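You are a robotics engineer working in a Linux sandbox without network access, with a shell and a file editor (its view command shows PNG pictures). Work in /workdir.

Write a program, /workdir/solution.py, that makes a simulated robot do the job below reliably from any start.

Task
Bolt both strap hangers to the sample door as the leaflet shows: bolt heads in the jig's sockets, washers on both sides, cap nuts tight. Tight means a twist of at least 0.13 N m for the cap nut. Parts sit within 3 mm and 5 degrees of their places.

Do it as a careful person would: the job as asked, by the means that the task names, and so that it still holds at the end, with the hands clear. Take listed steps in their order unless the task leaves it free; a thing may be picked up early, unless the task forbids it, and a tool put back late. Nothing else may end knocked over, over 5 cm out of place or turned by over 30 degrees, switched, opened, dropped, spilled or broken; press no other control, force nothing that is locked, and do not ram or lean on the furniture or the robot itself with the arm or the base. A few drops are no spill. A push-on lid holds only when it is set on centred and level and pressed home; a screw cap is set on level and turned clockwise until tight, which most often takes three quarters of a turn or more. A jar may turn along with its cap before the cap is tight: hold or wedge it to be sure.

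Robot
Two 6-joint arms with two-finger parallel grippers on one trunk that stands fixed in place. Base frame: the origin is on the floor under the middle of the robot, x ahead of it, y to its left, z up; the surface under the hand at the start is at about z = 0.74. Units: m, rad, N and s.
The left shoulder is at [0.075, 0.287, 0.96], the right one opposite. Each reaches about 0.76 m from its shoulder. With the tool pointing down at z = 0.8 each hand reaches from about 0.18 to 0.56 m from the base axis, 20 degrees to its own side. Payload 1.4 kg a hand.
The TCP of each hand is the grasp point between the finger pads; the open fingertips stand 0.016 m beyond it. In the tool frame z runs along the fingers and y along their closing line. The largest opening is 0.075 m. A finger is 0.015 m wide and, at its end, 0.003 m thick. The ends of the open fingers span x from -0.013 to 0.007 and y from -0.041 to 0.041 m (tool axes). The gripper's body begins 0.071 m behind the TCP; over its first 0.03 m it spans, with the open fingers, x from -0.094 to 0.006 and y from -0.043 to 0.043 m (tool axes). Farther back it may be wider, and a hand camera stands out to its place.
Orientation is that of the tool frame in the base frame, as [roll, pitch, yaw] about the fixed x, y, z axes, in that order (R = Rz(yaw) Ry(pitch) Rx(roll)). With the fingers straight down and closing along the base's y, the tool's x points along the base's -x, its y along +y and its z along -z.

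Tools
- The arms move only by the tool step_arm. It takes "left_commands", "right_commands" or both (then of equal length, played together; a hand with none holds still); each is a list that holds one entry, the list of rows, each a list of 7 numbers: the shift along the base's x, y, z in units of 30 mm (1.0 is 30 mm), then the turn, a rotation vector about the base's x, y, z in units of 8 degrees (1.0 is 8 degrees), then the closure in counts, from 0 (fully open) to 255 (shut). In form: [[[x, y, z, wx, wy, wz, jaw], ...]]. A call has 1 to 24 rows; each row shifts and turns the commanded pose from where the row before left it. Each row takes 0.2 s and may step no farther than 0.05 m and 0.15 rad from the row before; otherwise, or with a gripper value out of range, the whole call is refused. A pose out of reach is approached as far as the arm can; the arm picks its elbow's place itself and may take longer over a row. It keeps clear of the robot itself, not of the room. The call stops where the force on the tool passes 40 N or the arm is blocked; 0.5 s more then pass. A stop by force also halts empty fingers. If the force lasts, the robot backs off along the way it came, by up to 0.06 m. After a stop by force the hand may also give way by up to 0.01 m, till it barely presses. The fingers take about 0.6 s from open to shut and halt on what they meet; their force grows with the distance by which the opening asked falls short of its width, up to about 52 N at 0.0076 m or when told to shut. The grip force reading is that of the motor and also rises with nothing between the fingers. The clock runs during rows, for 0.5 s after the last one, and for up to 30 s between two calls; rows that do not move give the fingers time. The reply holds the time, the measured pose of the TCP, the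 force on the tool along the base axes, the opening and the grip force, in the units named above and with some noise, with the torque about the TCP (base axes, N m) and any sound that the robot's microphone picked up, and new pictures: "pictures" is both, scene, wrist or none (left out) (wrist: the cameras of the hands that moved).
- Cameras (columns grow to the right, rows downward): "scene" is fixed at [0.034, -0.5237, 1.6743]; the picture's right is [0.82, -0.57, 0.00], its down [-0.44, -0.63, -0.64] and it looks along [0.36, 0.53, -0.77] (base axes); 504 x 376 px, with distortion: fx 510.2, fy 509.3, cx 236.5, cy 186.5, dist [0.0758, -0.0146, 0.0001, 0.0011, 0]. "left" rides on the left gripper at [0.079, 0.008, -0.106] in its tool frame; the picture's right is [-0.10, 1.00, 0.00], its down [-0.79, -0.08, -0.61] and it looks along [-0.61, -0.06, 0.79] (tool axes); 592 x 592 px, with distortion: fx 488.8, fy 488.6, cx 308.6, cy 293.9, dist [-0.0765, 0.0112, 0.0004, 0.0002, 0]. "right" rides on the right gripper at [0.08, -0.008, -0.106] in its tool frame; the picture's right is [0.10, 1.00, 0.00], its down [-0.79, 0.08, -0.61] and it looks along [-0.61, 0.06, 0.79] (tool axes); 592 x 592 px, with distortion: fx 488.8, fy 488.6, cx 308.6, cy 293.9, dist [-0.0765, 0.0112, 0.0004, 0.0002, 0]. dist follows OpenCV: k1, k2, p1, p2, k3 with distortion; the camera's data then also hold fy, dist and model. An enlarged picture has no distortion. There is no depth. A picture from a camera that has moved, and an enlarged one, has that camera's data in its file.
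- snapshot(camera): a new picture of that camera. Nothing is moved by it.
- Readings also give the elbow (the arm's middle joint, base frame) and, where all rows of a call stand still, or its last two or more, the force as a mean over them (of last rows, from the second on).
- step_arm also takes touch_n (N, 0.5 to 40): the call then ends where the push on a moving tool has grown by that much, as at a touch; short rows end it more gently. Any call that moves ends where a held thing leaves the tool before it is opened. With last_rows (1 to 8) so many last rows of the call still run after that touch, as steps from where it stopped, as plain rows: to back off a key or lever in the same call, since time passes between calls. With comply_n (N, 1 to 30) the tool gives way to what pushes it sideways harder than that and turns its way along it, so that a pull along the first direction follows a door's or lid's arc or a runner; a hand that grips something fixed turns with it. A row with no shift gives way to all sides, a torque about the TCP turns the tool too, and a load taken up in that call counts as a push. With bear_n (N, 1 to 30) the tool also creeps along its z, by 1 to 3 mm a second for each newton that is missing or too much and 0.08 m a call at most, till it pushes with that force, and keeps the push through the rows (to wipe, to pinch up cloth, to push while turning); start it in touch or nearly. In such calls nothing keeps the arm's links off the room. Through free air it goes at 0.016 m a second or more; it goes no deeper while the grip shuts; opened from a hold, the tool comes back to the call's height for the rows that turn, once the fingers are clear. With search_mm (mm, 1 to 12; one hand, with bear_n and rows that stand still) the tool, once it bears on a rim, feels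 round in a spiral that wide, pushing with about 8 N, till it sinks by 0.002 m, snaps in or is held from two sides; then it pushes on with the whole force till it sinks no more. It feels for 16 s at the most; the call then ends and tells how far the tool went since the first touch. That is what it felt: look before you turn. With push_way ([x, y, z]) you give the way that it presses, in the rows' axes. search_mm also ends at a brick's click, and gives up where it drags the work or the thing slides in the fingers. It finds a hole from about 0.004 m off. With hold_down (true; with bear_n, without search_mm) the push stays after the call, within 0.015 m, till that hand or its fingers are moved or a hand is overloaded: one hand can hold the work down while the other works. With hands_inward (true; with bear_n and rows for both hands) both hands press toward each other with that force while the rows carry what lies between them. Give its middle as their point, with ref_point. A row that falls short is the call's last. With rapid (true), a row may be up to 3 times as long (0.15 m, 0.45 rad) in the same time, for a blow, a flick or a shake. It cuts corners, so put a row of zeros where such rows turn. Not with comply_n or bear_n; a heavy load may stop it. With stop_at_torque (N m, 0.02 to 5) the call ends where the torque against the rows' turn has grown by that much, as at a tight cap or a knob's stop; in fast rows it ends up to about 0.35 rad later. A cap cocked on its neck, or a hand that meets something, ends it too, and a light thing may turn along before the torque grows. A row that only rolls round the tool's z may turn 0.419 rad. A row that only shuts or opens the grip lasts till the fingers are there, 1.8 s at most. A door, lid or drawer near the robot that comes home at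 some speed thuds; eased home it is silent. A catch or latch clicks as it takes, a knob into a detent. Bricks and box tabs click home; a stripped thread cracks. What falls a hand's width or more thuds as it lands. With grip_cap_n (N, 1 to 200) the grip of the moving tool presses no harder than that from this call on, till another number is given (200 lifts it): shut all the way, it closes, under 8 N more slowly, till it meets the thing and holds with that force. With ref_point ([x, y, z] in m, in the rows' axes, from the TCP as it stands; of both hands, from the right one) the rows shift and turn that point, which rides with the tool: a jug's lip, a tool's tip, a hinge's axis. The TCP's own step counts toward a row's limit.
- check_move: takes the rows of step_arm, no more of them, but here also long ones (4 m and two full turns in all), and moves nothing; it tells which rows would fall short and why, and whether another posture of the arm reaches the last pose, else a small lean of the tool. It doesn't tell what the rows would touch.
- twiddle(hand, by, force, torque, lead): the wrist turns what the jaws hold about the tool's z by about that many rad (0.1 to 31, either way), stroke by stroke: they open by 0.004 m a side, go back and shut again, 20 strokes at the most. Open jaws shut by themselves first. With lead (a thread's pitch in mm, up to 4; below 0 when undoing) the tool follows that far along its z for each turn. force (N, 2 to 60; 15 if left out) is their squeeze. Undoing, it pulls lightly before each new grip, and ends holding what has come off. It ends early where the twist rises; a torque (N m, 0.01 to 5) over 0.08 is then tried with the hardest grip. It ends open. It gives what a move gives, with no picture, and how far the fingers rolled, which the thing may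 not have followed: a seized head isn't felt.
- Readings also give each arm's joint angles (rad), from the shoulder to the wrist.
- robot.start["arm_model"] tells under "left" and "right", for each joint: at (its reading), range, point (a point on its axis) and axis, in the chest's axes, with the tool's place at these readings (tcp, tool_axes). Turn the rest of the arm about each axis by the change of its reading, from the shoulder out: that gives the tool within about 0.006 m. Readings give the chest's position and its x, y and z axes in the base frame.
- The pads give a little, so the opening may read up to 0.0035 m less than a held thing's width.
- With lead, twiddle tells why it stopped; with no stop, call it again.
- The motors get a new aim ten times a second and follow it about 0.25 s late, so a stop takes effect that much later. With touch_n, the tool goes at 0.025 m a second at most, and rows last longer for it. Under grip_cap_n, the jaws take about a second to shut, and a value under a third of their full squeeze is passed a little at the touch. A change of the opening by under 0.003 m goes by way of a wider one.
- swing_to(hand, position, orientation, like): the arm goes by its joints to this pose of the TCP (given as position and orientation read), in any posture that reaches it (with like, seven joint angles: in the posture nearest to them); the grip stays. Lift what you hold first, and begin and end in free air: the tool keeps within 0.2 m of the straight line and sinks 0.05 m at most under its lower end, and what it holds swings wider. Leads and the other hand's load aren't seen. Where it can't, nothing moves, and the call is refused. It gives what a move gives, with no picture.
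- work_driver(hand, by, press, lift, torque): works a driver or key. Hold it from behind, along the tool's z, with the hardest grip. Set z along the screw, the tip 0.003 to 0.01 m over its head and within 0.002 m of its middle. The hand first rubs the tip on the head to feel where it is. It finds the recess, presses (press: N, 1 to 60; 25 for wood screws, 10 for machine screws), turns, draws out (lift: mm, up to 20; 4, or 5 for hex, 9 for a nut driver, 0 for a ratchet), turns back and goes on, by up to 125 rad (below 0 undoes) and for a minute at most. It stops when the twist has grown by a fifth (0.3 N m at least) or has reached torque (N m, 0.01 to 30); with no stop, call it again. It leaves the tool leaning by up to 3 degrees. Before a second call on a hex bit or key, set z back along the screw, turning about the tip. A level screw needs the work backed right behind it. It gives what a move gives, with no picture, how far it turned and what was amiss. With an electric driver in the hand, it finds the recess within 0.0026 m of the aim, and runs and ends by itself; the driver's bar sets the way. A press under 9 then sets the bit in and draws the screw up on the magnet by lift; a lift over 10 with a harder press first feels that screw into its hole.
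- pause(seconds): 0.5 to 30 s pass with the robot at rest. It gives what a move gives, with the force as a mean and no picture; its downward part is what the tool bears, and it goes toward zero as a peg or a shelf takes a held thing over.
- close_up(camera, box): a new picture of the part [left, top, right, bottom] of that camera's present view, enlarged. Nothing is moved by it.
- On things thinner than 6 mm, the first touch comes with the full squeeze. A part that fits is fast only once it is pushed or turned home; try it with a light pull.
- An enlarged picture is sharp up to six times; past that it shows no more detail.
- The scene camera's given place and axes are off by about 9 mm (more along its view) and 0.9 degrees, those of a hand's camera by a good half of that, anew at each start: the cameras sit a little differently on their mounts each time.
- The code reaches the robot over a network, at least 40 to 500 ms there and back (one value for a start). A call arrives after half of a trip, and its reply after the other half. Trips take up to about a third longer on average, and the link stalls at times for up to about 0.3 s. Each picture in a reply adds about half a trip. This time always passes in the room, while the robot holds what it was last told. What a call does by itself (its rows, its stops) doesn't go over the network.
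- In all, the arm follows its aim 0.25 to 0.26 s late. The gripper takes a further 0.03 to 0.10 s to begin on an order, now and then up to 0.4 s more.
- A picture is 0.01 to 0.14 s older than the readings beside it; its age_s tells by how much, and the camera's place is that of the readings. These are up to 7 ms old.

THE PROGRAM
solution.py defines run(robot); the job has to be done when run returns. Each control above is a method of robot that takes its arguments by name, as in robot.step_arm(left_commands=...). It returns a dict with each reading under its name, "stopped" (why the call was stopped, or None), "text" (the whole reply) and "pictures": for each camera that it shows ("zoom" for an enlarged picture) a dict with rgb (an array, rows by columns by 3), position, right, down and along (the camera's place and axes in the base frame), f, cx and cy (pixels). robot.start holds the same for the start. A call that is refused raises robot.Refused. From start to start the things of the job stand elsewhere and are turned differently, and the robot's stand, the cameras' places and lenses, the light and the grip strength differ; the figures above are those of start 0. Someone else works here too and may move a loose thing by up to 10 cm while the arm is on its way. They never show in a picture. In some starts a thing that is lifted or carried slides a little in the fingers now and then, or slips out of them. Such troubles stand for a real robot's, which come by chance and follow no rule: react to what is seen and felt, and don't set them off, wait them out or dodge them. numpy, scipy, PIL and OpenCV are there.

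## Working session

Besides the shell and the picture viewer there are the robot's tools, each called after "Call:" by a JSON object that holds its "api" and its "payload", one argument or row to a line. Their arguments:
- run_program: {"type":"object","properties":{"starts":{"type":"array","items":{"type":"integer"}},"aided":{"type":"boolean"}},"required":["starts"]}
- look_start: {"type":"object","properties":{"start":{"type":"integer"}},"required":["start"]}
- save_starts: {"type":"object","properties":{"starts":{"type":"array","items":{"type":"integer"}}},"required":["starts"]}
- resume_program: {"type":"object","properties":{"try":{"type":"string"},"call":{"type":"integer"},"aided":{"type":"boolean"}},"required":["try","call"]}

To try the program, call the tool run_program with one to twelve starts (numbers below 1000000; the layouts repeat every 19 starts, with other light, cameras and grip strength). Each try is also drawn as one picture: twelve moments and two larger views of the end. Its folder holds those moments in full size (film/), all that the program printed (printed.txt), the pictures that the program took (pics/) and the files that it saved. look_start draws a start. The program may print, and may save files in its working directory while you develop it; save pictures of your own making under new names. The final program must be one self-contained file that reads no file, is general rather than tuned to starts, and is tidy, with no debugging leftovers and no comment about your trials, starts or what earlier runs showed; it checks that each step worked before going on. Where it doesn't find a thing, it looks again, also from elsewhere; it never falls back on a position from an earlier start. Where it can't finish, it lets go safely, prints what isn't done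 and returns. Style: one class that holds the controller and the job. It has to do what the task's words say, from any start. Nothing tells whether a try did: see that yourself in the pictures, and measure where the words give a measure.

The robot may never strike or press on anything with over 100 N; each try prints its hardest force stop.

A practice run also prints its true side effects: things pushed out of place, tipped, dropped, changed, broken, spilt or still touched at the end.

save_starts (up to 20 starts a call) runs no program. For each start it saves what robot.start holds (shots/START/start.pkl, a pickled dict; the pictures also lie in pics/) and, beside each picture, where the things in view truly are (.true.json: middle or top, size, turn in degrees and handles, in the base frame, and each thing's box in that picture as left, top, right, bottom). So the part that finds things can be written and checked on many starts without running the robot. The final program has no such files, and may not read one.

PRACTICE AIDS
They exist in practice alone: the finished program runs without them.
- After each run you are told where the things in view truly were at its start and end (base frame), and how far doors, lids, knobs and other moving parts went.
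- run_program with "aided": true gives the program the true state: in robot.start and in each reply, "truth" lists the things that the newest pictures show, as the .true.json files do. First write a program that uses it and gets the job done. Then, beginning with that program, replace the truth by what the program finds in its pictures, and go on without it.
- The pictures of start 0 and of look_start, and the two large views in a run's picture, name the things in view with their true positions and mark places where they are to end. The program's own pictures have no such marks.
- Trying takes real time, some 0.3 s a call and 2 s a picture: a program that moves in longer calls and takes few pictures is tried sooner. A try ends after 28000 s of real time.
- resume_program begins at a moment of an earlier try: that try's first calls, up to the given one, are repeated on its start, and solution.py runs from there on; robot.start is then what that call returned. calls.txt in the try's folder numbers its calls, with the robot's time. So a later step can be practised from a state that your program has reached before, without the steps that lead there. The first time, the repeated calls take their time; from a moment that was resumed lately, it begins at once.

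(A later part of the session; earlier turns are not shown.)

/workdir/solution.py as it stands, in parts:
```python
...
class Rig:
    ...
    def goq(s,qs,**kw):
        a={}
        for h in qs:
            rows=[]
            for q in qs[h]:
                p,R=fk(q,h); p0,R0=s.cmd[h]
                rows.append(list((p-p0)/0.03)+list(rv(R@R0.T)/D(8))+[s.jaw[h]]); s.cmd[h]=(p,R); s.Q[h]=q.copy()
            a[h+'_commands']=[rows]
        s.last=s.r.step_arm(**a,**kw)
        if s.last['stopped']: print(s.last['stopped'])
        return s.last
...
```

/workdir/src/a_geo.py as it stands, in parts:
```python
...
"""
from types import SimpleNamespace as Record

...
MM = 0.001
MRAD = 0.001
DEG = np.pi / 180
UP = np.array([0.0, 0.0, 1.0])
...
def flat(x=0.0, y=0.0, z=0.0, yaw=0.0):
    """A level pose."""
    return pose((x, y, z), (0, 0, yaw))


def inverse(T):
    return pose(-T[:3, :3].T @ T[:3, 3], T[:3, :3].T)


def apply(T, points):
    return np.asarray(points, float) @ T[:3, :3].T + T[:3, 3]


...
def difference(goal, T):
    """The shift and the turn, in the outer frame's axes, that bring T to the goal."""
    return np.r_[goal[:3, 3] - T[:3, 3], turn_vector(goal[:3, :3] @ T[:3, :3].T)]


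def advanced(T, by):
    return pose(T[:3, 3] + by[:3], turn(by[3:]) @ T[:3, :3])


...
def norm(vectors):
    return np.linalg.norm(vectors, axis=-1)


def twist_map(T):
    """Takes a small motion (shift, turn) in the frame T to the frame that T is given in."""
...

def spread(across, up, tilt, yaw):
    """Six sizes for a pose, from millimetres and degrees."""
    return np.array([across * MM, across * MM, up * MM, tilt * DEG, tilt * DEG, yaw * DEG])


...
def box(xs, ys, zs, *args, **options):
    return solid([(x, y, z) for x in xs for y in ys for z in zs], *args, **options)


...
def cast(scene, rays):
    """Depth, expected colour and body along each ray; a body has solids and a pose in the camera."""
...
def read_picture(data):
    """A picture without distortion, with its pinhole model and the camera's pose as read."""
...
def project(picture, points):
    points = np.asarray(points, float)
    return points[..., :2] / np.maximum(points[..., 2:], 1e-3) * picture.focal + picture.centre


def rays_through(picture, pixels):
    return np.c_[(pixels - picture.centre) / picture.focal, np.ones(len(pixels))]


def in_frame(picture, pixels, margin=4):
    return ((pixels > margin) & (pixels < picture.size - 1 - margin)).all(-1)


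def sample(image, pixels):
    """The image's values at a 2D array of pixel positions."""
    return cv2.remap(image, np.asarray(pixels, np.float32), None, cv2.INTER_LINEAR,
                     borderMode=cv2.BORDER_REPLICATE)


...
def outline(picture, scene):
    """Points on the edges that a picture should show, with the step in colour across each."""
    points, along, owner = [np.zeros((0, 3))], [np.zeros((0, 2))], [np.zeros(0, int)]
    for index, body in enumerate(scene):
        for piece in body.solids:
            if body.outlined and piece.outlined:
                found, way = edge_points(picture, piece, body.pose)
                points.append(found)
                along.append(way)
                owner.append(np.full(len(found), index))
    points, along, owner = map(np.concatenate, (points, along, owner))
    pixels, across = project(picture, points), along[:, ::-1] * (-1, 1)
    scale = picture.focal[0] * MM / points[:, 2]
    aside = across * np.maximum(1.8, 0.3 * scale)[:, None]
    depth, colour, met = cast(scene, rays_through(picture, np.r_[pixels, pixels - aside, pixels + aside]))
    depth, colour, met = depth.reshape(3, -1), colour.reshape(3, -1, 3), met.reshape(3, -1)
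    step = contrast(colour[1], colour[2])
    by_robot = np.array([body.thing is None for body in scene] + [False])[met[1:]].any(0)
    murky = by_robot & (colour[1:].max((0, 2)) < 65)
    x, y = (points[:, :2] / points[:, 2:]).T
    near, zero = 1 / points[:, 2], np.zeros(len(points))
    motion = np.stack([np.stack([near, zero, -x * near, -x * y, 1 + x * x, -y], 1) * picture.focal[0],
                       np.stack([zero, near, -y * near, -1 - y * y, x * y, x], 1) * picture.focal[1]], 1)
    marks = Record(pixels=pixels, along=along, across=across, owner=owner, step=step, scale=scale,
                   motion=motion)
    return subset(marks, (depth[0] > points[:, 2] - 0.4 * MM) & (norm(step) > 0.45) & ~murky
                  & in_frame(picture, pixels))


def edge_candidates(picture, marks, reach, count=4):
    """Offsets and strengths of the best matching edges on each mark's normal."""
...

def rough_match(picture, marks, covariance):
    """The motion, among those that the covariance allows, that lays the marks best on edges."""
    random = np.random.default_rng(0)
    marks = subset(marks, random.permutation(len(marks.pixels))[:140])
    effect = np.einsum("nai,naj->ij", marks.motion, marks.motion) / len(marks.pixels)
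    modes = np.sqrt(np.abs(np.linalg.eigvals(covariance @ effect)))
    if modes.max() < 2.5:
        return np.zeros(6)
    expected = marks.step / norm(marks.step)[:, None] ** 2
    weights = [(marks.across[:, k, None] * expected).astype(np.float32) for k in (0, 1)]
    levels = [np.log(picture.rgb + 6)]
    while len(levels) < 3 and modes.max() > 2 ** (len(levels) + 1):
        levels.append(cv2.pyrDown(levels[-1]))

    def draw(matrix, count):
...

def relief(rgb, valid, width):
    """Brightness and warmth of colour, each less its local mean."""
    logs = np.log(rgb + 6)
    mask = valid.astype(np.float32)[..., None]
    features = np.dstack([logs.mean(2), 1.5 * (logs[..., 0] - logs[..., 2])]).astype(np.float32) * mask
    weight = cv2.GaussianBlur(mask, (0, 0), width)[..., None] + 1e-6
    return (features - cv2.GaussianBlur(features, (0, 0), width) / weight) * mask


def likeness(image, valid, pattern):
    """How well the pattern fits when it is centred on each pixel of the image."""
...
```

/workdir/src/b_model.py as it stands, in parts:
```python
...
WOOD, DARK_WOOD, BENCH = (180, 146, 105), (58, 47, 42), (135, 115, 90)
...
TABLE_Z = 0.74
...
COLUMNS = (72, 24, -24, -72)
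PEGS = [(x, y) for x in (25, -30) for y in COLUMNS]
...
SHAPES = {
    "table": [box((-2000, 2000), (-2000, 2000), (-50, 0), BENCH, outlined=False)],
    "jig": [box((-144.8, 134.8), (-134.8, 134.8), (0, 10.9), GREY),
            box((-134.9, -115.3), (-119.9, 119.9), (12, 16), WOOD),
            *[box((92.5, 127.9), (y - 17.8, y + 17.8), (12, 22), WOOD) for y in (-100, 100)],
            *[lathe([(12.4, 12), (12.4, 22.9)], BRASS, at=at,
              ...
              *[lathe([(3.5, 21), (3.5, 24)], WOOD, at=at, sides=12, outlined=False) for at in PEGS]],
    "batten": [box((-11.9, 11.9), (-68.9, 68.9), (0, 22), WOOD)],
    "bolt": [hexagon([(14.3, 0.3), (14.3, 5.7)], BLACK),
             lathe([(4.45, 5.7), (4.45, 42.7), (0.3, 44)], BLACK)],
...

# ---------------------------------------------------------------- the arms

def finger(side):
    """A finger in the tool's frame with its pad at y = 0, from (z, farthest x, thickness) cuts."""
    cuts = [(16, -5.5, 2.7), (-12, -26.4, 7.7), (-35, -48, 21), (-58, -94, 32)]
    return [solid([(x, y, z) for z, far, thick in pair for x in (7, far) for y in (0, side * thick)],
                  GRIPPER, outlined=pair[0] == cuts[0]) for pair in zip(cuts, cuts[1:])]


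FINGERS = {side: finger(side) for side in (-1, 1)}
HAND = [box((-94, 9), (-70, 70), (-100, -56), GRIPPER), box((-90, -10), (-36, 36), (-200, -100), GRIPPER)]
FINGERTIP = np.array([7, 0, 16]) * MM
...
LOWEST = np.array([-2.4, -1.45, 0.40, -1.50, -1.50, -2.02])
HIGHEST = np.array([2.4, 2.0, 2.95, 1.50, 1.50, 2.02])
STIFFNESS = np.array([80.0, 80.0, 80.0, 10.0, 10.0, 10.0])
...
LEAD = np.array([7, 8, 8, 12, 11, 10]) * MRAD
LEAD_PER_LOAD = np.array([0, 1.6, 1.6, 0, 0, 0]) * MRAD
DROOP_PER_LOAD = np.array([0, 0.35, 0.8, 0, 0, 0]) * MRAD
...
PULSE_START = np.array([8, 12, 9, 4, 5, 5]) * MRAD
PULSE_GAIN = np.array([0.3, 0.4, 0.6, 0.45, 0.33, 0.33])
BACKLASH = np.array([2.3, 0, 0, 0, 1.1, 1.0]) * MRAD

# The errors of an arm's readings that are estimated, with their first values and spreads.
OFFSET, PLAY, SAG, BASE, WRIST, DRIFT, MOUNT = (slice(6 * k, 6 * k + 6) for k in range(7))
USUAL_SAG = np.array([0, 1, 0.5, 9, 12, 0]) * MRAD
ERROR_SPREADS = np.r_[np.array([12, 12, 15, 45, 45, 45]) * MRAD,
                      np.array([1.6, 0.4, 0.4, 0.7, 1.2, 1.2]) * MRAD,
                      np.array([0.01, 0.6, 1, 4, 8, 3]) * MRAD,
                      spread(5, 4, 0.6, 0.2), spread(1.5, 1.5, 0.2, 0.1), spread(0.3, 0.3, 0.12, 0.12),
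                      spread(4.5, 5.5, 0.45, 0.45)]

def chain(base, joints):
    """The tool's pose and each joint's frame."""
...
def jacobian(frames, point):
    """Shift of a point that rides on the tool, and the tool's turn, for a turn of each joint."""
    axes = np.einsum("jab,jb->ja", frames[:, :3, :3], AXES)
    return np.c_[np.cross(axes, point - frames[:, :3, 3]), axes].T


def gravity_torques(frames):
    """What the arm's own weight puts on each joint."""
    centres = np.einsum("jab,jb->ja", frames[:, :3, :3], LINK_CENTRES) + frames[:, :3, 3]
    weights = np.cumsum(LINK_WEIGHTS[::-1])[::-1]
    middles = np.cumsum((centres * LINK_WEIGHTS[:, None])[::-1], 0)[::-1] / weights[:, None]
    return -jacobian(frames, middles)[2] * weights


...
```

View /workdir/tmp/a.png

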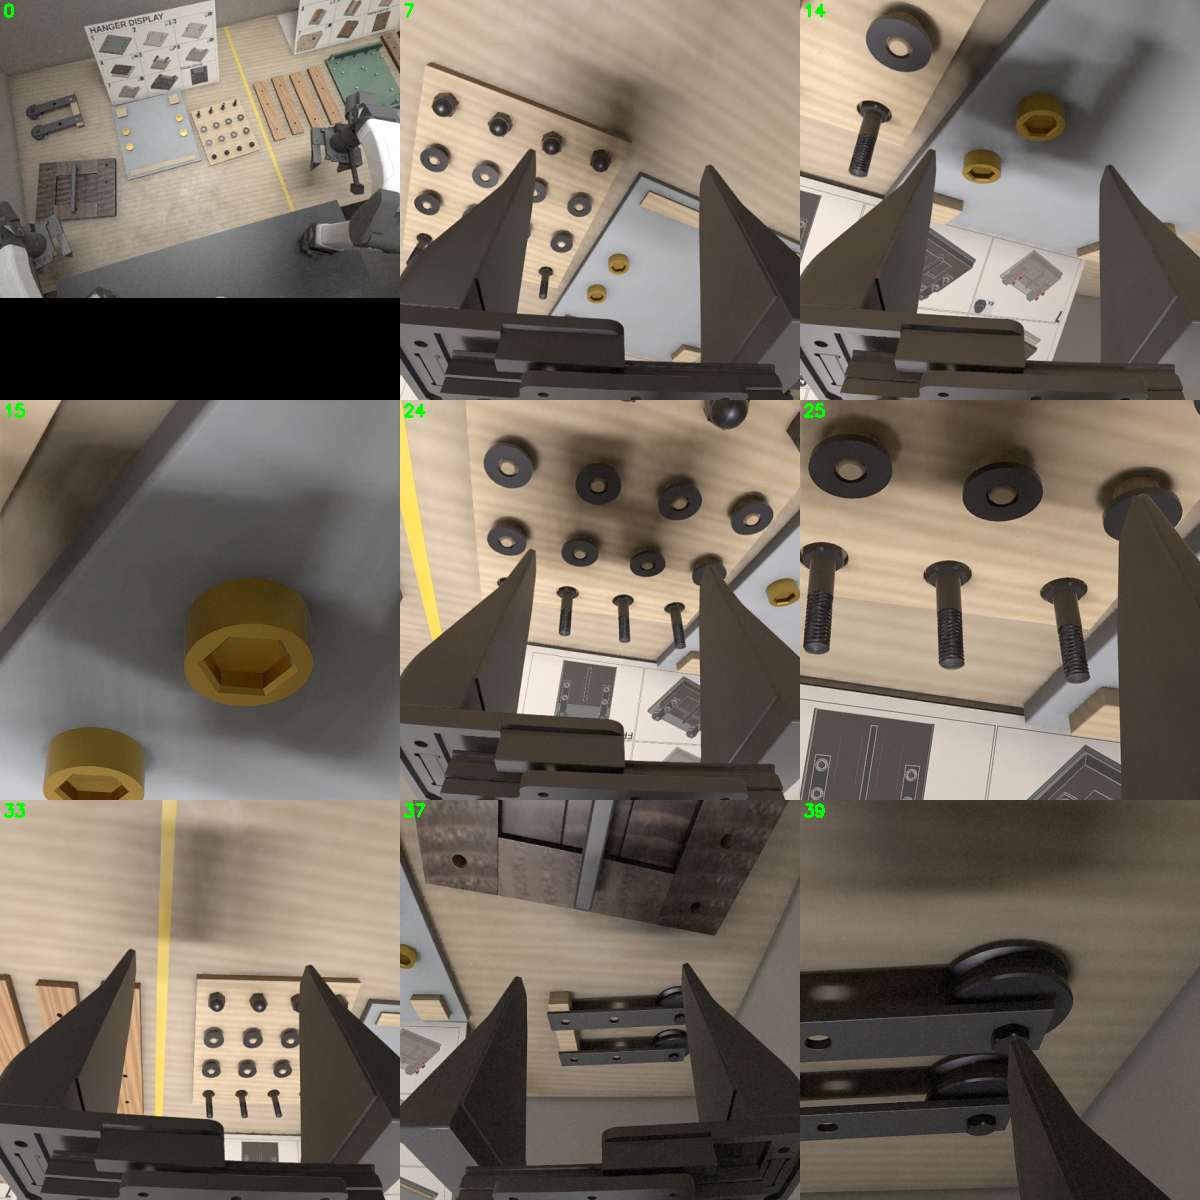

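```bash
cd /workdir && df -h . | tail -1 && python - <<'E'
import json,pickle,numpy as np
np.set_printoptions(precision=3,suppress=True,linewidth=200)
for s in list(range(0,38,3)):
    T=json.load(open(f'shots/{s}/pics/000_scene.true.json'))['things']
    st=pickle.load(open(f'shots/{s}/start.pkl','rb'))
    print(s,[(t['name'][:6],t['centre'],t['yaw']) for t in T[:1]],np.array(st['left_position']),np.array(st['right_position']),np.array(st['chest position']))
print(st.keys()); print(st['arm_model']['left']); print(st['text'][:1500] if 'text' in st else '')
E
```

```text
/dev/vda        252G  1.9G   80G   3% /
0 [('sample', [0.398, 0.349, 0.77], -89.0)] [0.257 0.09  1.002] [ 0.239 -0.494  0.958] [ 0.   -0.    0.96]
3 [('sample', [0.503, 0.385, 0.77], -85.0)] [0.321 0.096 0.96 ] [ 0.365 -0.204  0.96 ] [-0.    0.    0.96]
6 [('sample', [0.438, 0.361, 0.77], -100.0)] [0.322 0.094 0.96 ] [ 0.291 -0.161  1.026] [0.   0.   0.96]
9 [('sample', [0.434, 0.332, 0.77], -72.0)] [0.265 0.052 0.963] [ 0.315 -0.237  0.96 ] [-0.   -0.    0.96]
12 [('sample', [0.451, 0.345, 0.77], -97.0)] [0.265 0.057 1.008] [ 0.29  -0.557  0.961] [-0.   -0.    0.96]
15 [('sample', [0.505, 0.39, 0.77], -90.0)] [0.266 0.064 0.961] [ 0.327 -0.22   0.98 ] [-0.   -0.    0.96]
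18 [('sample', [0.448, 0.357, 0.77], -97.0)] [0.322 0.09  0.96 ] [ 0.321 -0.229  1.02 ] [0.   0.   0.96]
21 [('sample', [0.446, 0.341, 0.77], -97.0)] [0.321 0.096 0.96 ] [ 0.341 -0.196  0.96 ] [-0.   -0.    0.96]
24 [('sample', [0.517, 0.341, 0.77], -96.0)] [0.265 0.058 0.963] [ 0.242 -0.488  0.982] [-0.    0.    0.96]
27 [('sample', [0.401, 0.366, 0.77], -93.0)] [0.318 0.096 0.961] [ 0.287 -0.562  0.963] [-0.    0.    0.96]
30 [('sample', [0.494, 0.374, 0.77], -96.0)] [0.319 0.089 0.961] [ 0.239 -0.489  0.99 ] [-0.    0.    0.96]
33 [('sample', [0.476, 0.332, 0.77], -88.0)] [0.261 0.084 1.016] [ 0.332 -0.212  0.96 ] [-0.    0.    0.96]
36 [('sample', [0.399, 0.353, 0.77], -110.0)] [0.308 0.122 0.961] [ 0.24  -0.487  0.958] [-0.   -0.    0.96]
dict_keys(['stopped', 'text', 'clock', 'left_position', 'left_orientation', 'left_wrist_force', 'left_torque', 'left_finger_gap', 'left_finger_force', 'left_joint angles', 'left_elbow', 'right_position', 'right_orientation', 'right_wrist_force', 'right_torque', 'right_finger_gap', 'right_finger_force', 'right_joint angles', 'right_elbow', 'chest position', 'chest axes', 'pictures', 'arm_model'])
{'at': [0.54332, 0.26756, 0.0, 1.59872, 1.272, 1.55858, 0.52918], 'range': [[-2.58309, 3.01942], [-1.53589, 2.05949], [0.0, 0.0], [0.03491, 3.05433], [-1.53589, 1.53589], [0.03491, 3.10669], [-2.05949, 2.05949]], 'point': [[0.06, 0.3, -0.0409], [0.0771, 0.2896, 0.0], [0.0771, 0.2896, 0.0], [0.1368, 0.2536, 0.2546], [0.3524, 0.1233, 0.2407], [0.3865, 0.1028, 0.1668], [0.3525, 0.1228, 0.1314]], 'axis': [[0.0, 0.0, -1.0], [0.517, 0.856, 0.0], [0.0, 0.0, 0.0], [0.517, 0.856, 0.0], [0.517, 0.856, 0.0], [0.856, -0.517, 0.0033], [0.0035, 0.0122, 0.9999]], 'slides': [False, False, False, False, False, False, False], 'tcp': [0.3081, 0.1218, 0.0005],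 'tool_axes': [[-0.9999, 0.0141, 0.0033], [0.0141, 0.9998, -0.0123], [-0.0035, -0.0122, -0.9999]]}
clock: 0.0
left_position: [0.308, 0.1216, 0.9608]
left_orientation: [-3.129, -0.003, 3.128]
left_wrist_force: [0.2, -0.6, 0.9]
left_torque: [-0.04, 0.02, -0.01]
left_finger_gap: 0.075
left_finger_force: 0.0
left_joint angles: [0.543, 0.267, 0.0, 1.599, 1.272, 1.559, 0.529]
left_elbow: [0.137, 0.2539, 1.2149]
right_position: [0.2404, -0.4873, 0.9584]
right_orientation: [3.137, -0.017, 3.131]
right_wrist_force: [-0.4, 0.0, -0.4]
right_torque: [0.01, -0.01, -0.03]
right_finger_gap: 0.075
right_finger_force: 0.0
right_joint angles: [-0.691, 0.098, 0.0, 1.813, 1.248, 1.578, -0.681]
right_elbow: [0.0952, -0.329, 1.223]
chest position: [-0.0001, -0.0, 0.96]
chest axes: [[1.0, -0.0002, 0.0], [0.0002, 1.0, 0.0], [0.0, 0.0, 1.0]]
```

```bash
cd /workdir && python - <<'E'
import re
s=open('src/a_geo.py').read()
s=s.replace('''    by_robot = np.array([body.thing is None for body in scene] + [False])[met[1:]].any(0)''','''    by_robot = np.array([body.of_robot for body in scene] + [False])[met[1:]].any(0)''')
s=s.replace('''    marks = Record(pixels=pixels, along=along, across=across, owner=owner, step=step, scale=scale,
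                   motion=motion)''','''    marks = Record(points=points, pixels=pixels, along=along, across=across, owner=owner, step=step,
                   scale=scale, motion=motion)''')
s=s.replace('''def rough_match(picture, marks, covariance):
    """The motion, among those that the covariance allows, that lays the marks best on edges."""''','''def rough_match(picture, marks, covariance, slack):
    """The likely motion, of about slack pixels at most, that lays the marks best on edges."""''')
s=s.replace('''    modes = np.sqrt(np.abs(np.linalg.eigvals(covariance @ effect)))
''','''    covariance = np.linalg.solve(np.eye(6) + covariance @ effect / slack ** 2, covariance)
    modes = np.sqrt(np.abs(np.linalg.eigvals(covariance @ effect)))
''')
s=s.replace('''def relief(''','''def fine_match(marks, offsets, strengths, covariance, present, widths):
    """Fits the bodies' motions to the candidate edges, ever less willing to heed distant ones.

    Gives the pull on the motions, the information about them and each mark's weight.
    """
    rows = np.arange(len(offsets))
    effect = np.zeros((len(rows), len(present) // 6, 6))
    effect[rows, marks.owner] = np.einsum("na,nai->ni", marks.across, marks.motion)
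    effect = effect.reshape(len(rows), -1)
    offsets, motion = offsets + (effect @ present)[:, None], present
    for width in widths:
        width = np.hypot(width, 0.08 * marks.scale)
        fits = strengths ** 2 * np.exp(-0.5 * ((offsets - (effect @ motion)[:, None]) / width[:, None]) ** 2)
        weights = fits.max(1) / (fits.max(1) + 0.1)
        weighted = effect.T * weights / width ** 2
        information = weighted @ effect
        pull = np.linalg.solve(np.eye(len(present)) + information @ covariance,
                               weighted @ offsets[rows, fits.argmax(1)])
        motion = covariance @ pull
    return pull, information, weights


def match_limits(picture, points):
    """Covariance of the error that blur, light and an inexact model leave in a body's match."""
    middle = points.mean(0)
    distance, size = norm(middle), np.sqrt(points.var(0).sum()) + MM
    blur = 0.25 * distance / picture.focal[0] + 0.03 * MM
    facing = twist_map(pose(middle, np.cross(UP, middle) / distance))
    spreads = np.r_[[2 * blur + 0.002 * size] * 2, distance * (0.5 * blur / size + 0.001),
                    [blur / size + 0.001] * 3]
    return facing * spreads ** 2 @ facing.T


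def relief(''')
open('src/a_geo.py','w').write(s)

s=open('src/b_model.py').read()
s=s.replace('''    "batten": [box((-11.9, 11.9), (-68.9, 68.9), (0, 22), WOOD)],
''','')
s=s.replace('''FINGERS = {side: finger(side) for side in (-1, 1)}
''','')
s=s.replace('''OFFSET, PLAY, SAG, BASE, WRIST, DRIFT, MOUNT = (slice(6 * k, 6 * k + 6) for k in range(7))''','''OFFSET, PLAY, SAG, BASE, WRIST, DRIFT = (slice(6 * k, 6 * k + 6) for k in range(6))''')
s=s.replace('''spread(0.3, 0.3, 0.12, 0.12),
                      spread(4.5, 5.5, 0.45, 0.45)]''','''spread(0.3, 0.3, 0.12, 0.12)]''')
s=s.replace('''def gravity_torques(frames):
    """What the arm's own weight puts on each joint."""
''','''def gravity_torques(base, joints, load):
    """What the arm's own weight and a load in its hand put on each joint."""
    tool, frames = chain(base, joints)
''')
s=s.replace('''    return -jacobian(frames, middles)[2] * weights
''','''    return -jacobian(frames, middles)[2] * weights - jacobian(frames, tool[:3, 3])[2] * load


def joint_step(tool, frames, goal):
    """The turn of the joints that brings the tool nearer to a goal."""
    weights = np.array([1, 1, 1, 0.25, 0.25, 0.25])
    effect = jacobian(frames, tool[:3, 3]) * weights[:, None]
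    step = np.linalg.solve(effect.T @ effect + 1e-5 * np.eye(6), effect.T @ (weights * difference(goal, tool)))
    return step / max(1, np.abs(step).max() / 0.3)


def cheapest_turns(effect, miss):
    """The turns of as few joints as pay, each turn being uncertain, that take out a miss."""
    best, least = np.zeros(6), np.inf
    for choice in range(1, 64):
        used = np.flatnonzero(choice >> np.arange(6) & 1)
        part = effect[:, used]
        power = (part ** 2).sum(0)
        turns = np.linalg.solve(part.T @ part + np.diag(0.02 * power), part.T @ miss)
        cost = ((miss - part @ turns) ** 2).sum() + power @ (PULSE_SCATTER[used] ** 2 + 0.02 * turns ** 2)
        if cost < least:
            best, least = np.zeros(6), cost
            best[used] = turns
    return best
''')
s=s.replace('''BACKLASH =''','''PULSE_SCATTER = np.array([1.2, 1.5, 3.0, 0.8, 0.8, 0.8]) * MRAD
BACKLASH =''')
s=s.replace('''

# ---------------------------------------------------------------- the arms
''','''WEIGHTS = {"door": 7.0, "hanger": 3.0}


# ---------------------------------------------------------------- the arms
''')
open('src/b_model.py','w').write(s)
E
cat > src/c_control.py <<'E'
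class HangerJob:
    """The estimate of the scene, the control of both arms, and the job itself."""

    def __init__(self, robot):
        self.robot = robot
        self.covariance = np.zeros((0, 0))
        self.things = []
        self.left, self.right = self.new_arm("left", 1), self.new_arm("right", -1)
        self.overview = self.new_camera("scene", None, spread(7, 12, 0.7, 0.7))
        self.table = self.new_thing("table")
        self.assume(self.table, flat(z=TABLE_Z), np.zeros(6))
        self.jig, self.board, self.door = map(self.new_thing, ("jig", "board", "door"))
        self.hangers, self.bolts, self.washers, self.nuts = (
            [self.new_thing(kind) for _ in range(count)]
            for kind, count in (("hanger", 2), ("bolt", 4), ("washer", 8), ("nut", 4)))

    # ------------------------------------------------------------ the estimate

    def new_errors(self, spreads):
        first = len(self.covariance)
        self.covariance = np.pad(self.covariance, (0, len(spreads)))
        self.covariance[first:, first:] = np.diag(spreads ** 2)
        return slice(first, first + len(spreads))

    def new_thing(self, kind, solids=()):
        thing = Record(slot=self.new_errors(np.zeros(6)), kind=kind, solids=SHAPES.get(kind, solids),
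                       pose=None, holder=None, fitted=False)
        self.things.append(thing)
        return thing

    def new_camera(self, name, arm, spreads):
        camera = self.new_thing(name)
        camera.lens = read_picture(self.robot.start["pictures"][name])
        camera.mount = inverse(chain(arm.base, arm.joints)[0] if arm else np.eye(4)) @ camera.lens.read
        self.attach(camera, arm, camera.mount, spreads)
        return camera

    def new_arm(self, name, side):
        arm = Record(name=name, side=side, base=flat(0.06, 0.3 * side, 0.96), held=None, load=0.0,
                     slot=self.new_errors(ERROR_SPREADS), errors=np.zeros(len(ERROR_SPREADS)),
                     slack=np.zeros(6), stiction=np.zeros((2, 6)), opening=0.075, gap=0.075)
        arm.errors[SAG] = USUAL_SAG
        arm.joints = self.joints_in(self.robot.start, arm)
        arm.aim = chain(arm.base, arm.joints)[0]
        arm.camera = self.new_camera(name, arm, spread(4.5, 5.5, 0.45, 0.45))
        arm.fingers = [self.new_thing("finger", finger(way)) for way in (-1, 1)]
        self.attach(self.new_thing("hand", HAND), arm, np.eye(4), np.zeros(6))
        self.set_fingers(arm)
        return arm

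    def attach(self, thing, holder, T, spreads):
        """Gives a thing a pose on its holder, with an error of its own."""
        thing.pose, thing.holder = T, holder
        self.covariance[thing.slot] = self.covariance[:, thing.slot] = 0
        self.doubt(thing, spreads)

    def doubt(self, thing, spreads):
        self.covariance[thing.slot, thing.slot] += np.diag(spreads ** 2)

    def assume(self, thing, T, spreads, like=None, holder=None):
        """Takes a thing to be at T, as wrongly as another thing and by the spreads on top of that."""
        tool, tool_effect = self.locate_tool(holder)
        rows = twist_map(inverse(T)) @ ((self.locate(like)[1] if like else 0) - tool_effect)
        shared = rows @ self.covariance
        self.covariance[thing.slot], self.covariance[:, thing.slot] = shared, shared.T
        self.covariance[thing.slot, thing.slot] = shared @ rows.T + np.diag(spreads ** 2)
        thing.pose, thing.holder = inverse(tool) @ T, holder

    def set_fingers(self, arm):
        for thing, way in zip(arm.fingers, (-1, 1)):
            self.attach(thing, arm, flat(y=way * arm.gap / 2), spread(0.25, 0.25, 0.25, 0.25))

    def true_chain(self, arm, joints):
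        """Where the tool and the joints truly are, by the estimate, when the joints read so."""
        errors = arm.errors
        sag = errors[SAG] * gravity_torques(arm.base, joints, arm.load)
        tool, frames = chain(arm.base @ pose(*errors[BASE].reshape(2, 3)),
                             joints + arm.slack + errors[OFFSET] + errors[PLAY] + sag)
        return tool @ pose(*(errors[WRIST] + errors[DRIFT]).reshape(2, 3)), frames

    def locate_tool(self, arm):
        """The tool's pose and its motion for each error; the base frame's where there is no arm."""
        effect = np.zeros((6, len(self.covariance)))
        if arm is None:
            return np.eye(4), effect
        tool, frames = self.true_chain(arm, arm.joints)
        turns = jacobian(frames, np.zeros(3))
        effect[:, arm.slot] = np.c_[turns, turns, turns * gravity_torques(arm.base, arm.joints, arm.load),
                                    twist_map(arm.base), twist_map(tool), twist_map(tool)]
        return tool, effect

    def locate(self, thing):
        tool, effect = self.locate_tool(thing.holder)
        effect[:, thing.slot] = twist_map(tool @ thing.pose)
        return tool @ thing.pose, effect

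    def tool(self, arm):
        return self.true_chain(arm, arm.joints)[0]

    def where(self, thing):
        return self.tool(thing.holder) @ thing.pose if thing.holder else thing.pose

    def correct(self, change):
        for arm in (self.left, self.right):
            arm.errors = arm.errors + change[arm.slot]
        for thing in self.things:
            if thing.pose is not None:
                thing.pose = thing.pose @ pose(*change[thing.slot].reshape(2, 3))

    def belief(self):
        return (self.covariance.copy(), self.left.errors, self.right.errors,
                [(thing.pose, thing.holder) for thing in self.things])

    def restore(self, belief):
        self.covariance, self.left.errors, self.right.errors = belief[0].copy(), belief[1], belief[2]
        for thing, state in zip(self.things, belief[3]):
            thing.pose, thing.holder = state

    def age(self, arm, steps):
        """Follows the joints' backlash through a motion, and forgets the errors that don't last."""
        for step in steps:
            arm.slack = np.clip(arm.slack - step, -BACKLASH, BACKLASH)
        travel = np.abs(steps).sum(0)
        kept = np.ones(len(ERROR_SPREADS))
        kept[PLAY] = np.exp(-(travel + 0.05 * travel.sum()) / (10 * MRAD))
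        kept[DRIFT] = np.exp(-norm(travel) / 0.6)
        arm.errors = arm.errors * kept
        self.covariance[arm.slot] *= kept[:, None]
        self.covariance[:, arm.slot] *= kept
        self.covariance[arm.slot, arm.slot] += np.diag((1 - kept ** 2) * ERROR_SPREADS ** 2)

    # ------------------------------------------------------------ seeing

    def photograph(self, camera, point=None, width=None):
        """A picture, enlarged so that it shows that width around a point if one is given."""
        lens, zoom = camera.lens, 1
        if width:
            seen = apply(inverse(self.where(camera)), point)
            zoom = min(6, lens.size.min() * seen[2] / (width * lens.focal[0]))
        if zoom > 1.2:
            half = lens.size / zoom / 2
            middle = np.clip(project(lens, seen), half, lens.size - half)
            corners = [float(v) for v in np.r_[middle - half, middle + half]]
            data = self.robot.close_up(camera=camera.kind, box=corners)["pictures"]["zoom"]
        else:
            data = self.robot.snapshot(camera=camera.kind)["pictures"][camera.kind]
        picture = read_picture(data)
        picture.camera, arm = camera, camera.holder
        if arm:
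            arm.joints = arm.joints + joint_step(*chain(arm.base, arm.joints), picture.read @ inverse(camera.mount))
        return picture

    def scene(self, camera, group=()):
        """All known things as the camera has them, those of the group first."""
        view = inverse(self.where(camera))
        others = [t for t in self.things if t.solids and t.pose is not None and t not in group]
        return [Record(solids=thing.solids, pose=view @ T, up=T[2, :3], outlined=thing in group,
                       of_robot=thing.kind in ("finger", "hand"))
                for thing in [*group, *others] for T in [self.where(thing)]]

    def match(self, picture, group, slack=25, needed=0.45):
        """Corrects the estimate by a group's edges, if enough of them show; gives the share that do."""
        before, camera = self.belief(), picture.camera
        marks = outline(picture, self.scene(camera, group))
        group = [thing for index, thing in enumerate(group) if (marks.owner == index).sum() >= 8]
        total, share = np.zeros(len(self.covariance)), 0.0
        for reach in (0, 8, 4):
            marks = outline(picture, self.scene(camera, group))
            if len(marks.owner) < 8:
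                share = 0.0
                break
            view, view_effect = self.locate(camera)
            effect = np.concatenate([twist_map(inverse(view)) @ (self.locate(t)[1] - view_effect) for t in group])
            gain = self.covariance @ effect.T
            covariance = effect @ gain
            blocks = {i: slice(6 * i, 6 * i + 6) for i in np.unique(marks.owner)}
            for index, block in blocks.items():
                covariance[block, block] += match_limits(picture, marks.points[marks.owner == index])
            if reach:
                edges, widths = edge_candidates(picture, marks, reach), np.geomspace(reach / 2, reach / 6, 6)
            else:
                block = blocks[np.bincount(marks.owner).argmax()]
                motion = rough_match(picture, marks, covariance[block, block], slack)
                offsets = (marks.across * (marks.motion @ motion)).sum(1)[:, None]
                edges, widths = (offsets, np.ones_like(offsets)), (100, 20, 5, 2)
            pull, information, weights = fine_match(marks, *edges, covariance, effect @ total, widths)
            self.correct(gain @ pull - total)
            total, share = gain @ pull, weights.mean() / 0.85
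            picture.marks, picture.weights = marks, weights  # DEV
        if share < needed:
            self.restore(before)
            return 0.0
        self.covariance -= gain @ np.linalg.solve(np.eye(len(pull)) + information @ covariance, information @ gain.T)
        self.covariance = (self.covariance + self.covariance.T) / 2
        return share

    def take_bearings(self, picture, without=()):
        """Matches the hand's own fingers and all that stands still."""
        if picture.camera.holder:
            self.match(picture, picture.camera.holder.fingers)
        self.match(picture, [t for t in self.things if t.solids and t.pose is not None
                             and not t.holder and t not in without], slack=40, needed=0.35)

    def look(self, camera, *sought, at=None, width=None):
        """Takes a picture and tells whether each of the sought things is near where it should be."""
        picture = self.photograph(camera, at, width)
        self.take_bearings(picture, sought)
        return all([self.match(picture, [thing]) for thing in sought])

    def best_guess(self, picture, group, guesses, slack=8, needed=0.5):
        """Keeps the guess, of several that each set the group's poses, that matches best."""
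        before = best = self.belief()
        most = 0.0
        for guess in guesses:
            self.restore(before)
            guess()
            share = self.match(picture, group, slack, needed)
            if share > most:
                best, most = self.belief(), share
        self.restore(best)
        return most

    def likely_poses(self, picture, thing, centre, radius, yaws, count=3):
        """The level poses near the centre at which the picture looks most like the thing."""
        size = max(norm(piece.corners[:, :2]).max() for piece in thing.solids)
        cell, height = np.clip(size / 45, 1 * MM, 3 * MM), FACE_HEIGHTS[thing.kind] * MM
        view = inverse(self.where(picture.camera))

        def pixels_around(middle, half):
            steps = np.arange(-int(half / cell), int(half / cell) + 1) * cell
            points = middle + np.stack(np.broadcast_arrays(steps[:, None], steps, 0.0), -1)
            return points, project(picture, apply(view, points + height * UP))

        def drawn(scene, pixels):
            _, colour, owner = cast(scene, rays_through(picture, pixels.reshape(-1, 2)))
            return colour.reshape(*pixels.shape[:2], 3), owner.reshape(pixels.shape[:2])

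        points, pixels = pixels_around(centre, radius + size)
        valid = in_frame(picture, pixels) & (drawn([b for b in self.scene(picture.camera) if b.of_robot], pixels)[1] < 0)
        allowed = norm(points - centre) < radius
        if not (valid & allowed).any():
            return []
        middle = points[valid & allowed].mean(0)
        for other in self.things:
            if other.kind == thing.kind and other is not thing and other.pose is not None:
                allowed &= norm(points[..., :2] - self.where(other)[:2, 3]) > np.clip(size / 3, 15 * MM, None)
        image = relief(sample(cv2.GaussianBlur(picture.rgb, (0, 0), 1), pixels), valid, 0.3 * size / cell + 4)
        pixels, found = pixels_around(middle, 1.15 * size + 25 * MM)[1], []
        for yaw in yaws:
            T = flat(*middle, yaw)
            bodies = [(self.table, self.table.pose), (thing, T)] + [(t, T @ at) for t, at in self.riders(thing)]
            colour = drawn([Record(solids=t.solids, pose=view @ at, up=UP) for t, at in bodies], pixels)[0]
            pattern = relief(colour, np.ones(colour.shape[:2], bool), 0.3 * size / cell + 4)
            score = likeness(image, valid, cv2.GaussianBlur(pattern, (0, 0), 1)) * allowed
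            peaks = (score == cv2.dilate(score, np.ones((11, 11)))) & (score > 0.25)
            found += [(value, flat(*point, yaw)) for value, point in zip(score[peaks], points[peaks])]
        poses = []
        for _, T in sorted(found, key=lambda item: -item[0]):
            if len(poses) < count and all(norm(T[:3, 3] - other[:3, 3]) > 6 * cell for other in poses):
                poses.append(T)
        return poses

    def riders(self, thing):
        """The parts that come on the board, and their places on it."""
        if thing is not self.board:
            return []
        places = ([(85, y, 8) for y in COLUMNS] + [(x, y, 21) for x, y in PEGS] + [(-85, y, 12) for y in COLUMNS])
        return [(part, flat(*np.array(place) * MM))
                for part, place in zip(self.bolts + self.washers + self.nuts, places)]

    def find(self, picture, thing, centre, radius, yaws):
        """Searches a picture for a thing that lies level within a radius of the centre."""
        def lay(T):
            self.assume(thing, T, spread(40, 0.15, 0.08, 10))
            for part, at in self.riders(thing):
                self.assume(part, T @ at, spread(0.5, 0.1, 0.2, 0.1), like=thing)

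        group = [thing] + [part for part, _ in self.riders(thing)]
        poses = self.likely_poses(picture, thing, np.array(centre), radius, yaws)
        return self.best_guess(picture, group, [partial(lay, T) for T in poses])

    # ------------------------------------------------------------ moving

    @staticmethod
    def joints_in(reply, arm):
        angles = np.array(reply[arm.name + "_joint angles"])[[0, 1, 3, 4, 5, 6]] - (0, 0, 0, 0, np.pi / 2, 0)
        joints = angles * np.array([-arm.side, 1, 1, 1, -arm.side, -arm.side])
        read = pose(reply[arm.name + "_position"],
                    Rotation.from_euler("xyz", reply[arm.name + "_orientation"]).as_matrix())
        return joints + 0.7 * joint_step(*chain(arm.base, joints), read)

    def friction(self, arm, joints):
        """The aim at which the joints rest with no push either way, and the lead that moves them."""
        torques = gravity_torques(arm.base, joints, arm.load)
        carried = torques - gravity_torques(arm.base, joints, 0.0)
        return joints - DROOP_PER_LOAD * torques - carried / STIFFNESS, LEAD + LEAD_PER_LOAD * np.abs(torques)

    def play(self, arm, aims, openings=None, steps=None, **options):
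        """Sends the joints' aims, one a row, and takes in the readings."""
        rows = []
        for joints, opening in zip(aims, [arm.opening] * len(aims) if openings is None else openings):
            aim = chain(arm.base, joints)[0]
            row = difference(aim, arm.aim) / np.repeat([30 * MM, 8 * DEG], 3)
            rows.append([*map(float, row), float(np.clip(255 * (1 - opening / 0.075), 0, 255))])
            arm.aim, arm.opening = aim, opening
        for first in range(0, len(rows), 24):
            reply = self.robot.step_arm(**{arm.name + "_commands": [rows[first:first + 24]]}, **options)
            if reply["stopped"]:
                break
        joints, gap = self.joints_in(reply, arm), reply[arm.name + "_finger_gap"]
        self.age(arm, [joints - arm.joints] if steps is None else steps)
        arm.joints = joints
        if abs(gap - arm.gap) > 0.25 * MM:
            arm.gap = gap
            self.set_fingers(arm)
        if reply["stopped"]:
            raise RuntimeError(f"the {arm.name} arm was stopped: {reply['stopped']}")
        return reply

    def solve(self, arm, goal, joints):
        for _ in range(25):
            moved = np.clip(joints + joint_step(*self.true_chain(arm, joints), goal), LOWEST, HIGHEST)
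            if np.abs(moved - joints).max() < 0.1 * MRAD:
                break
            joints = moved
        return moved

    def follow(self, arm, poses, **options):
        """Takes the tool through poses, a row each, with every joint's aim leading it by its friction."""
        path = [arm.joints]
        for goal in poses:
            joints = self.solve(arm, goal, path[-1])
            path += list(np.linspace(path[-1], joints, int(np.abs(joints - path[-1]).max() / 0.2) + 2)[1:])
        steps, aims = np.diff(path, axis=0), []
        for joints, step in zip(path[1:], steps):
            rest, lead = self.friction(arm, joints)
            aims.append(rest + lead * np.clip(step / (0.2 * MRAD), -1, 1))
        self.last_path = path  # DEV
        return self.play(arm, aims + [aims[-1], rest], steps=steps, rapid=True, **options)

    def move(self, arm, *goals, pace=1.0, **options):
        """Straight lines to each goal in turn, starting and ending softly."""
        poses = [self.tool(arm)]
        for goal in goals:
            start, way = poses[-1], difference(goal, poses[-1])
            rows = int(max(norm(way[:3]) / 0.035, norm(way[3:]) / 0.1) / pace) + 2
            poses += [advanced(start, way * share) for share in eased(rows)]
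        return self.follow(arm, poses[1:], **options)

    def pulse(self, arm, turns):
        """Turns joints by a little: by a short push past their friction, or else by a held one."""
        rest, lead = self.friction(arm, arm.joints)
        before, ways, sizes = arm.joints, np.sign(turns), np.abs(turns)
        learnt = (ways > 0).astype(int), np.arange(6)
        lead = lead + arm.stiction[learnt]
        short = sizes < 9 * MRAD
        push = ways * (lead + np.where(short, PULSE_START + sizes / PULSE_GAIN, sizes))
        held = [] if short.all() else [rest + np.where(short, 0, ways * (lead + sizes * k)) for k in (0.4, 0.8, 1)]
        self.play(arm, held + [rest + push, rest], rapid=True)
        lacking = np.clip(sizes - ways * (arm.joints - before), -3 * MRAD, 3 * MRAD)
        arm.stiction[learnt] += np.where(short & (sizes > 0), 0.25 * lacking / PULSE_GAIN, 0)
        arm.stiction = np.clip(arm.stiction, -8 * MRAD, 10 * MRAD)

    def sinking(self, arm, point):
        """How a point on the tool moves for each metre that the shoulder alone lowers it."""
        way = jacobian(self.true_chain(arm, arm.joints)[1], point)[:, 1]
        return way / -way[2]

    def trim(self, arm, on_tool, goal, tolerance, tries=10):
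        """Pulses a pose on the tool to the line along which the shoulder would lower it to the goal."""
        for count in range(tries + 1):
            tool, frames = self.true_chain(arm, arm.joints)
            T = tool @ on_tool
            measure = np.eye(6)
            measure[:2, 2] = self.sinking(arm, T[:3, 3])[:2]
            measure /= tolerance[:, None]
            miss = measure @ difference(goal, T)
            if max(norm(miss[:2]), np.abs(miss).max()) < 1 or count == tries:
                return count
            self.pulse(arm, cheapest_turns(measure @ jacobian(frames, T[:3, 3]), miss))

    def lower(self, arm, depth, rows=4):
        """Lowers the tool by the shoulder alone; what it meets, it presses only lightly."""
        rest, lead = self.friction(arm, arm.joints)
        tool, frames = self.true_chain(arm, arm.joints)
        angle = depth / -jacobian(frames, tool[:3, 3])[2, 1]
        shoulder = np.eye(6)[1]
        aims = [rest + shoulder * (np.sign(angle) * lead[1] + angle * k) for k in np.linspace(0, 1, rows + 1)[1:]]
        self.play(arm, aims + [aims[-1], rest + shoulder * angle], rapid=True)

    def set_jaws(self, arm, opening, rows=3, **options):
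        rest = self.friction(arm, arm.joints)[0]
        openings = [*np.linspace(arm.opening, opening, rows + 1)[1:], opening]
        self.play(arm, [rest] * len(openings), openings, **options)

E
python - <<'E'
s=open('/workdir/src/a_geo.py').read()
s=s.replace('''from types import''','''from functools import partial
from types import''')
s=s.replace('''def spread(''','''def eased(rows):
    """Shares of a way, one for each row, that start and end softly."""
    return (1 - np.cos(np.linspace(0, np.pi, rows + 1)[1:])) / 2


def spread(''')
open('/workdir/src/a_geo.py','w').write(s)
s=open('/workdir/src/b_model.py').read()
s=s.replace('''WEIGHTS = {"door"''','''FACE_HEIGHTS = {"jig": 12, "board": 20, "door": 27.5, "hanger": 2, "bolt": 4, "washer": 2, "nut": 10}
WEIGHTS = {"door"''',1)
open('/workdir/src/b_model.py','w').write(s)
E
grep -n "WEIGHTS" src/b_model.py
cat > build.sh <<'E'
#!/bin/bash
# build.sh [final]
cd /workdir
python - "$1" <<'P'
import sys,re
parts=[open('src/'+n).read().strip('\n') for n in ('a_geo.py','b_model.py','c_control.py','d_job.py')]
s=parts[0]+'\n\n\n'+parts[1]+'\n\n\n'+parts[2]+'\n\n'+parts[3]+'\n'
if sys.argv[1]=='final':
    s=''.join(l for l in s.splitlines(True) if '# DEV' not in l)
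else:
    s+='\n\n'+open('src/dev.py').read()
    open('dev/job.py','w').write(s)
open('solution.py','w').write(s)
compile(s,'solution.py','exec'); print(len(s.splitlines()),'lines')
P
E
chmod +x build.sh
```

```text
43:WEIGHTS = {"door": 7.0, "hanger": 3.0}
61:LINK_WEIGHTS = np.array([0, 13.7, 9.8, 4.4, 3.4, 6.4])
106:    weights = np.cumsum(LINK_WEIGHTS[::-1])[::-1]
107:    middles = np.cumsum((centres * LINK_WEIGHTS[:, None])[::-1], 0)[::-1] / weights[:, None]
```

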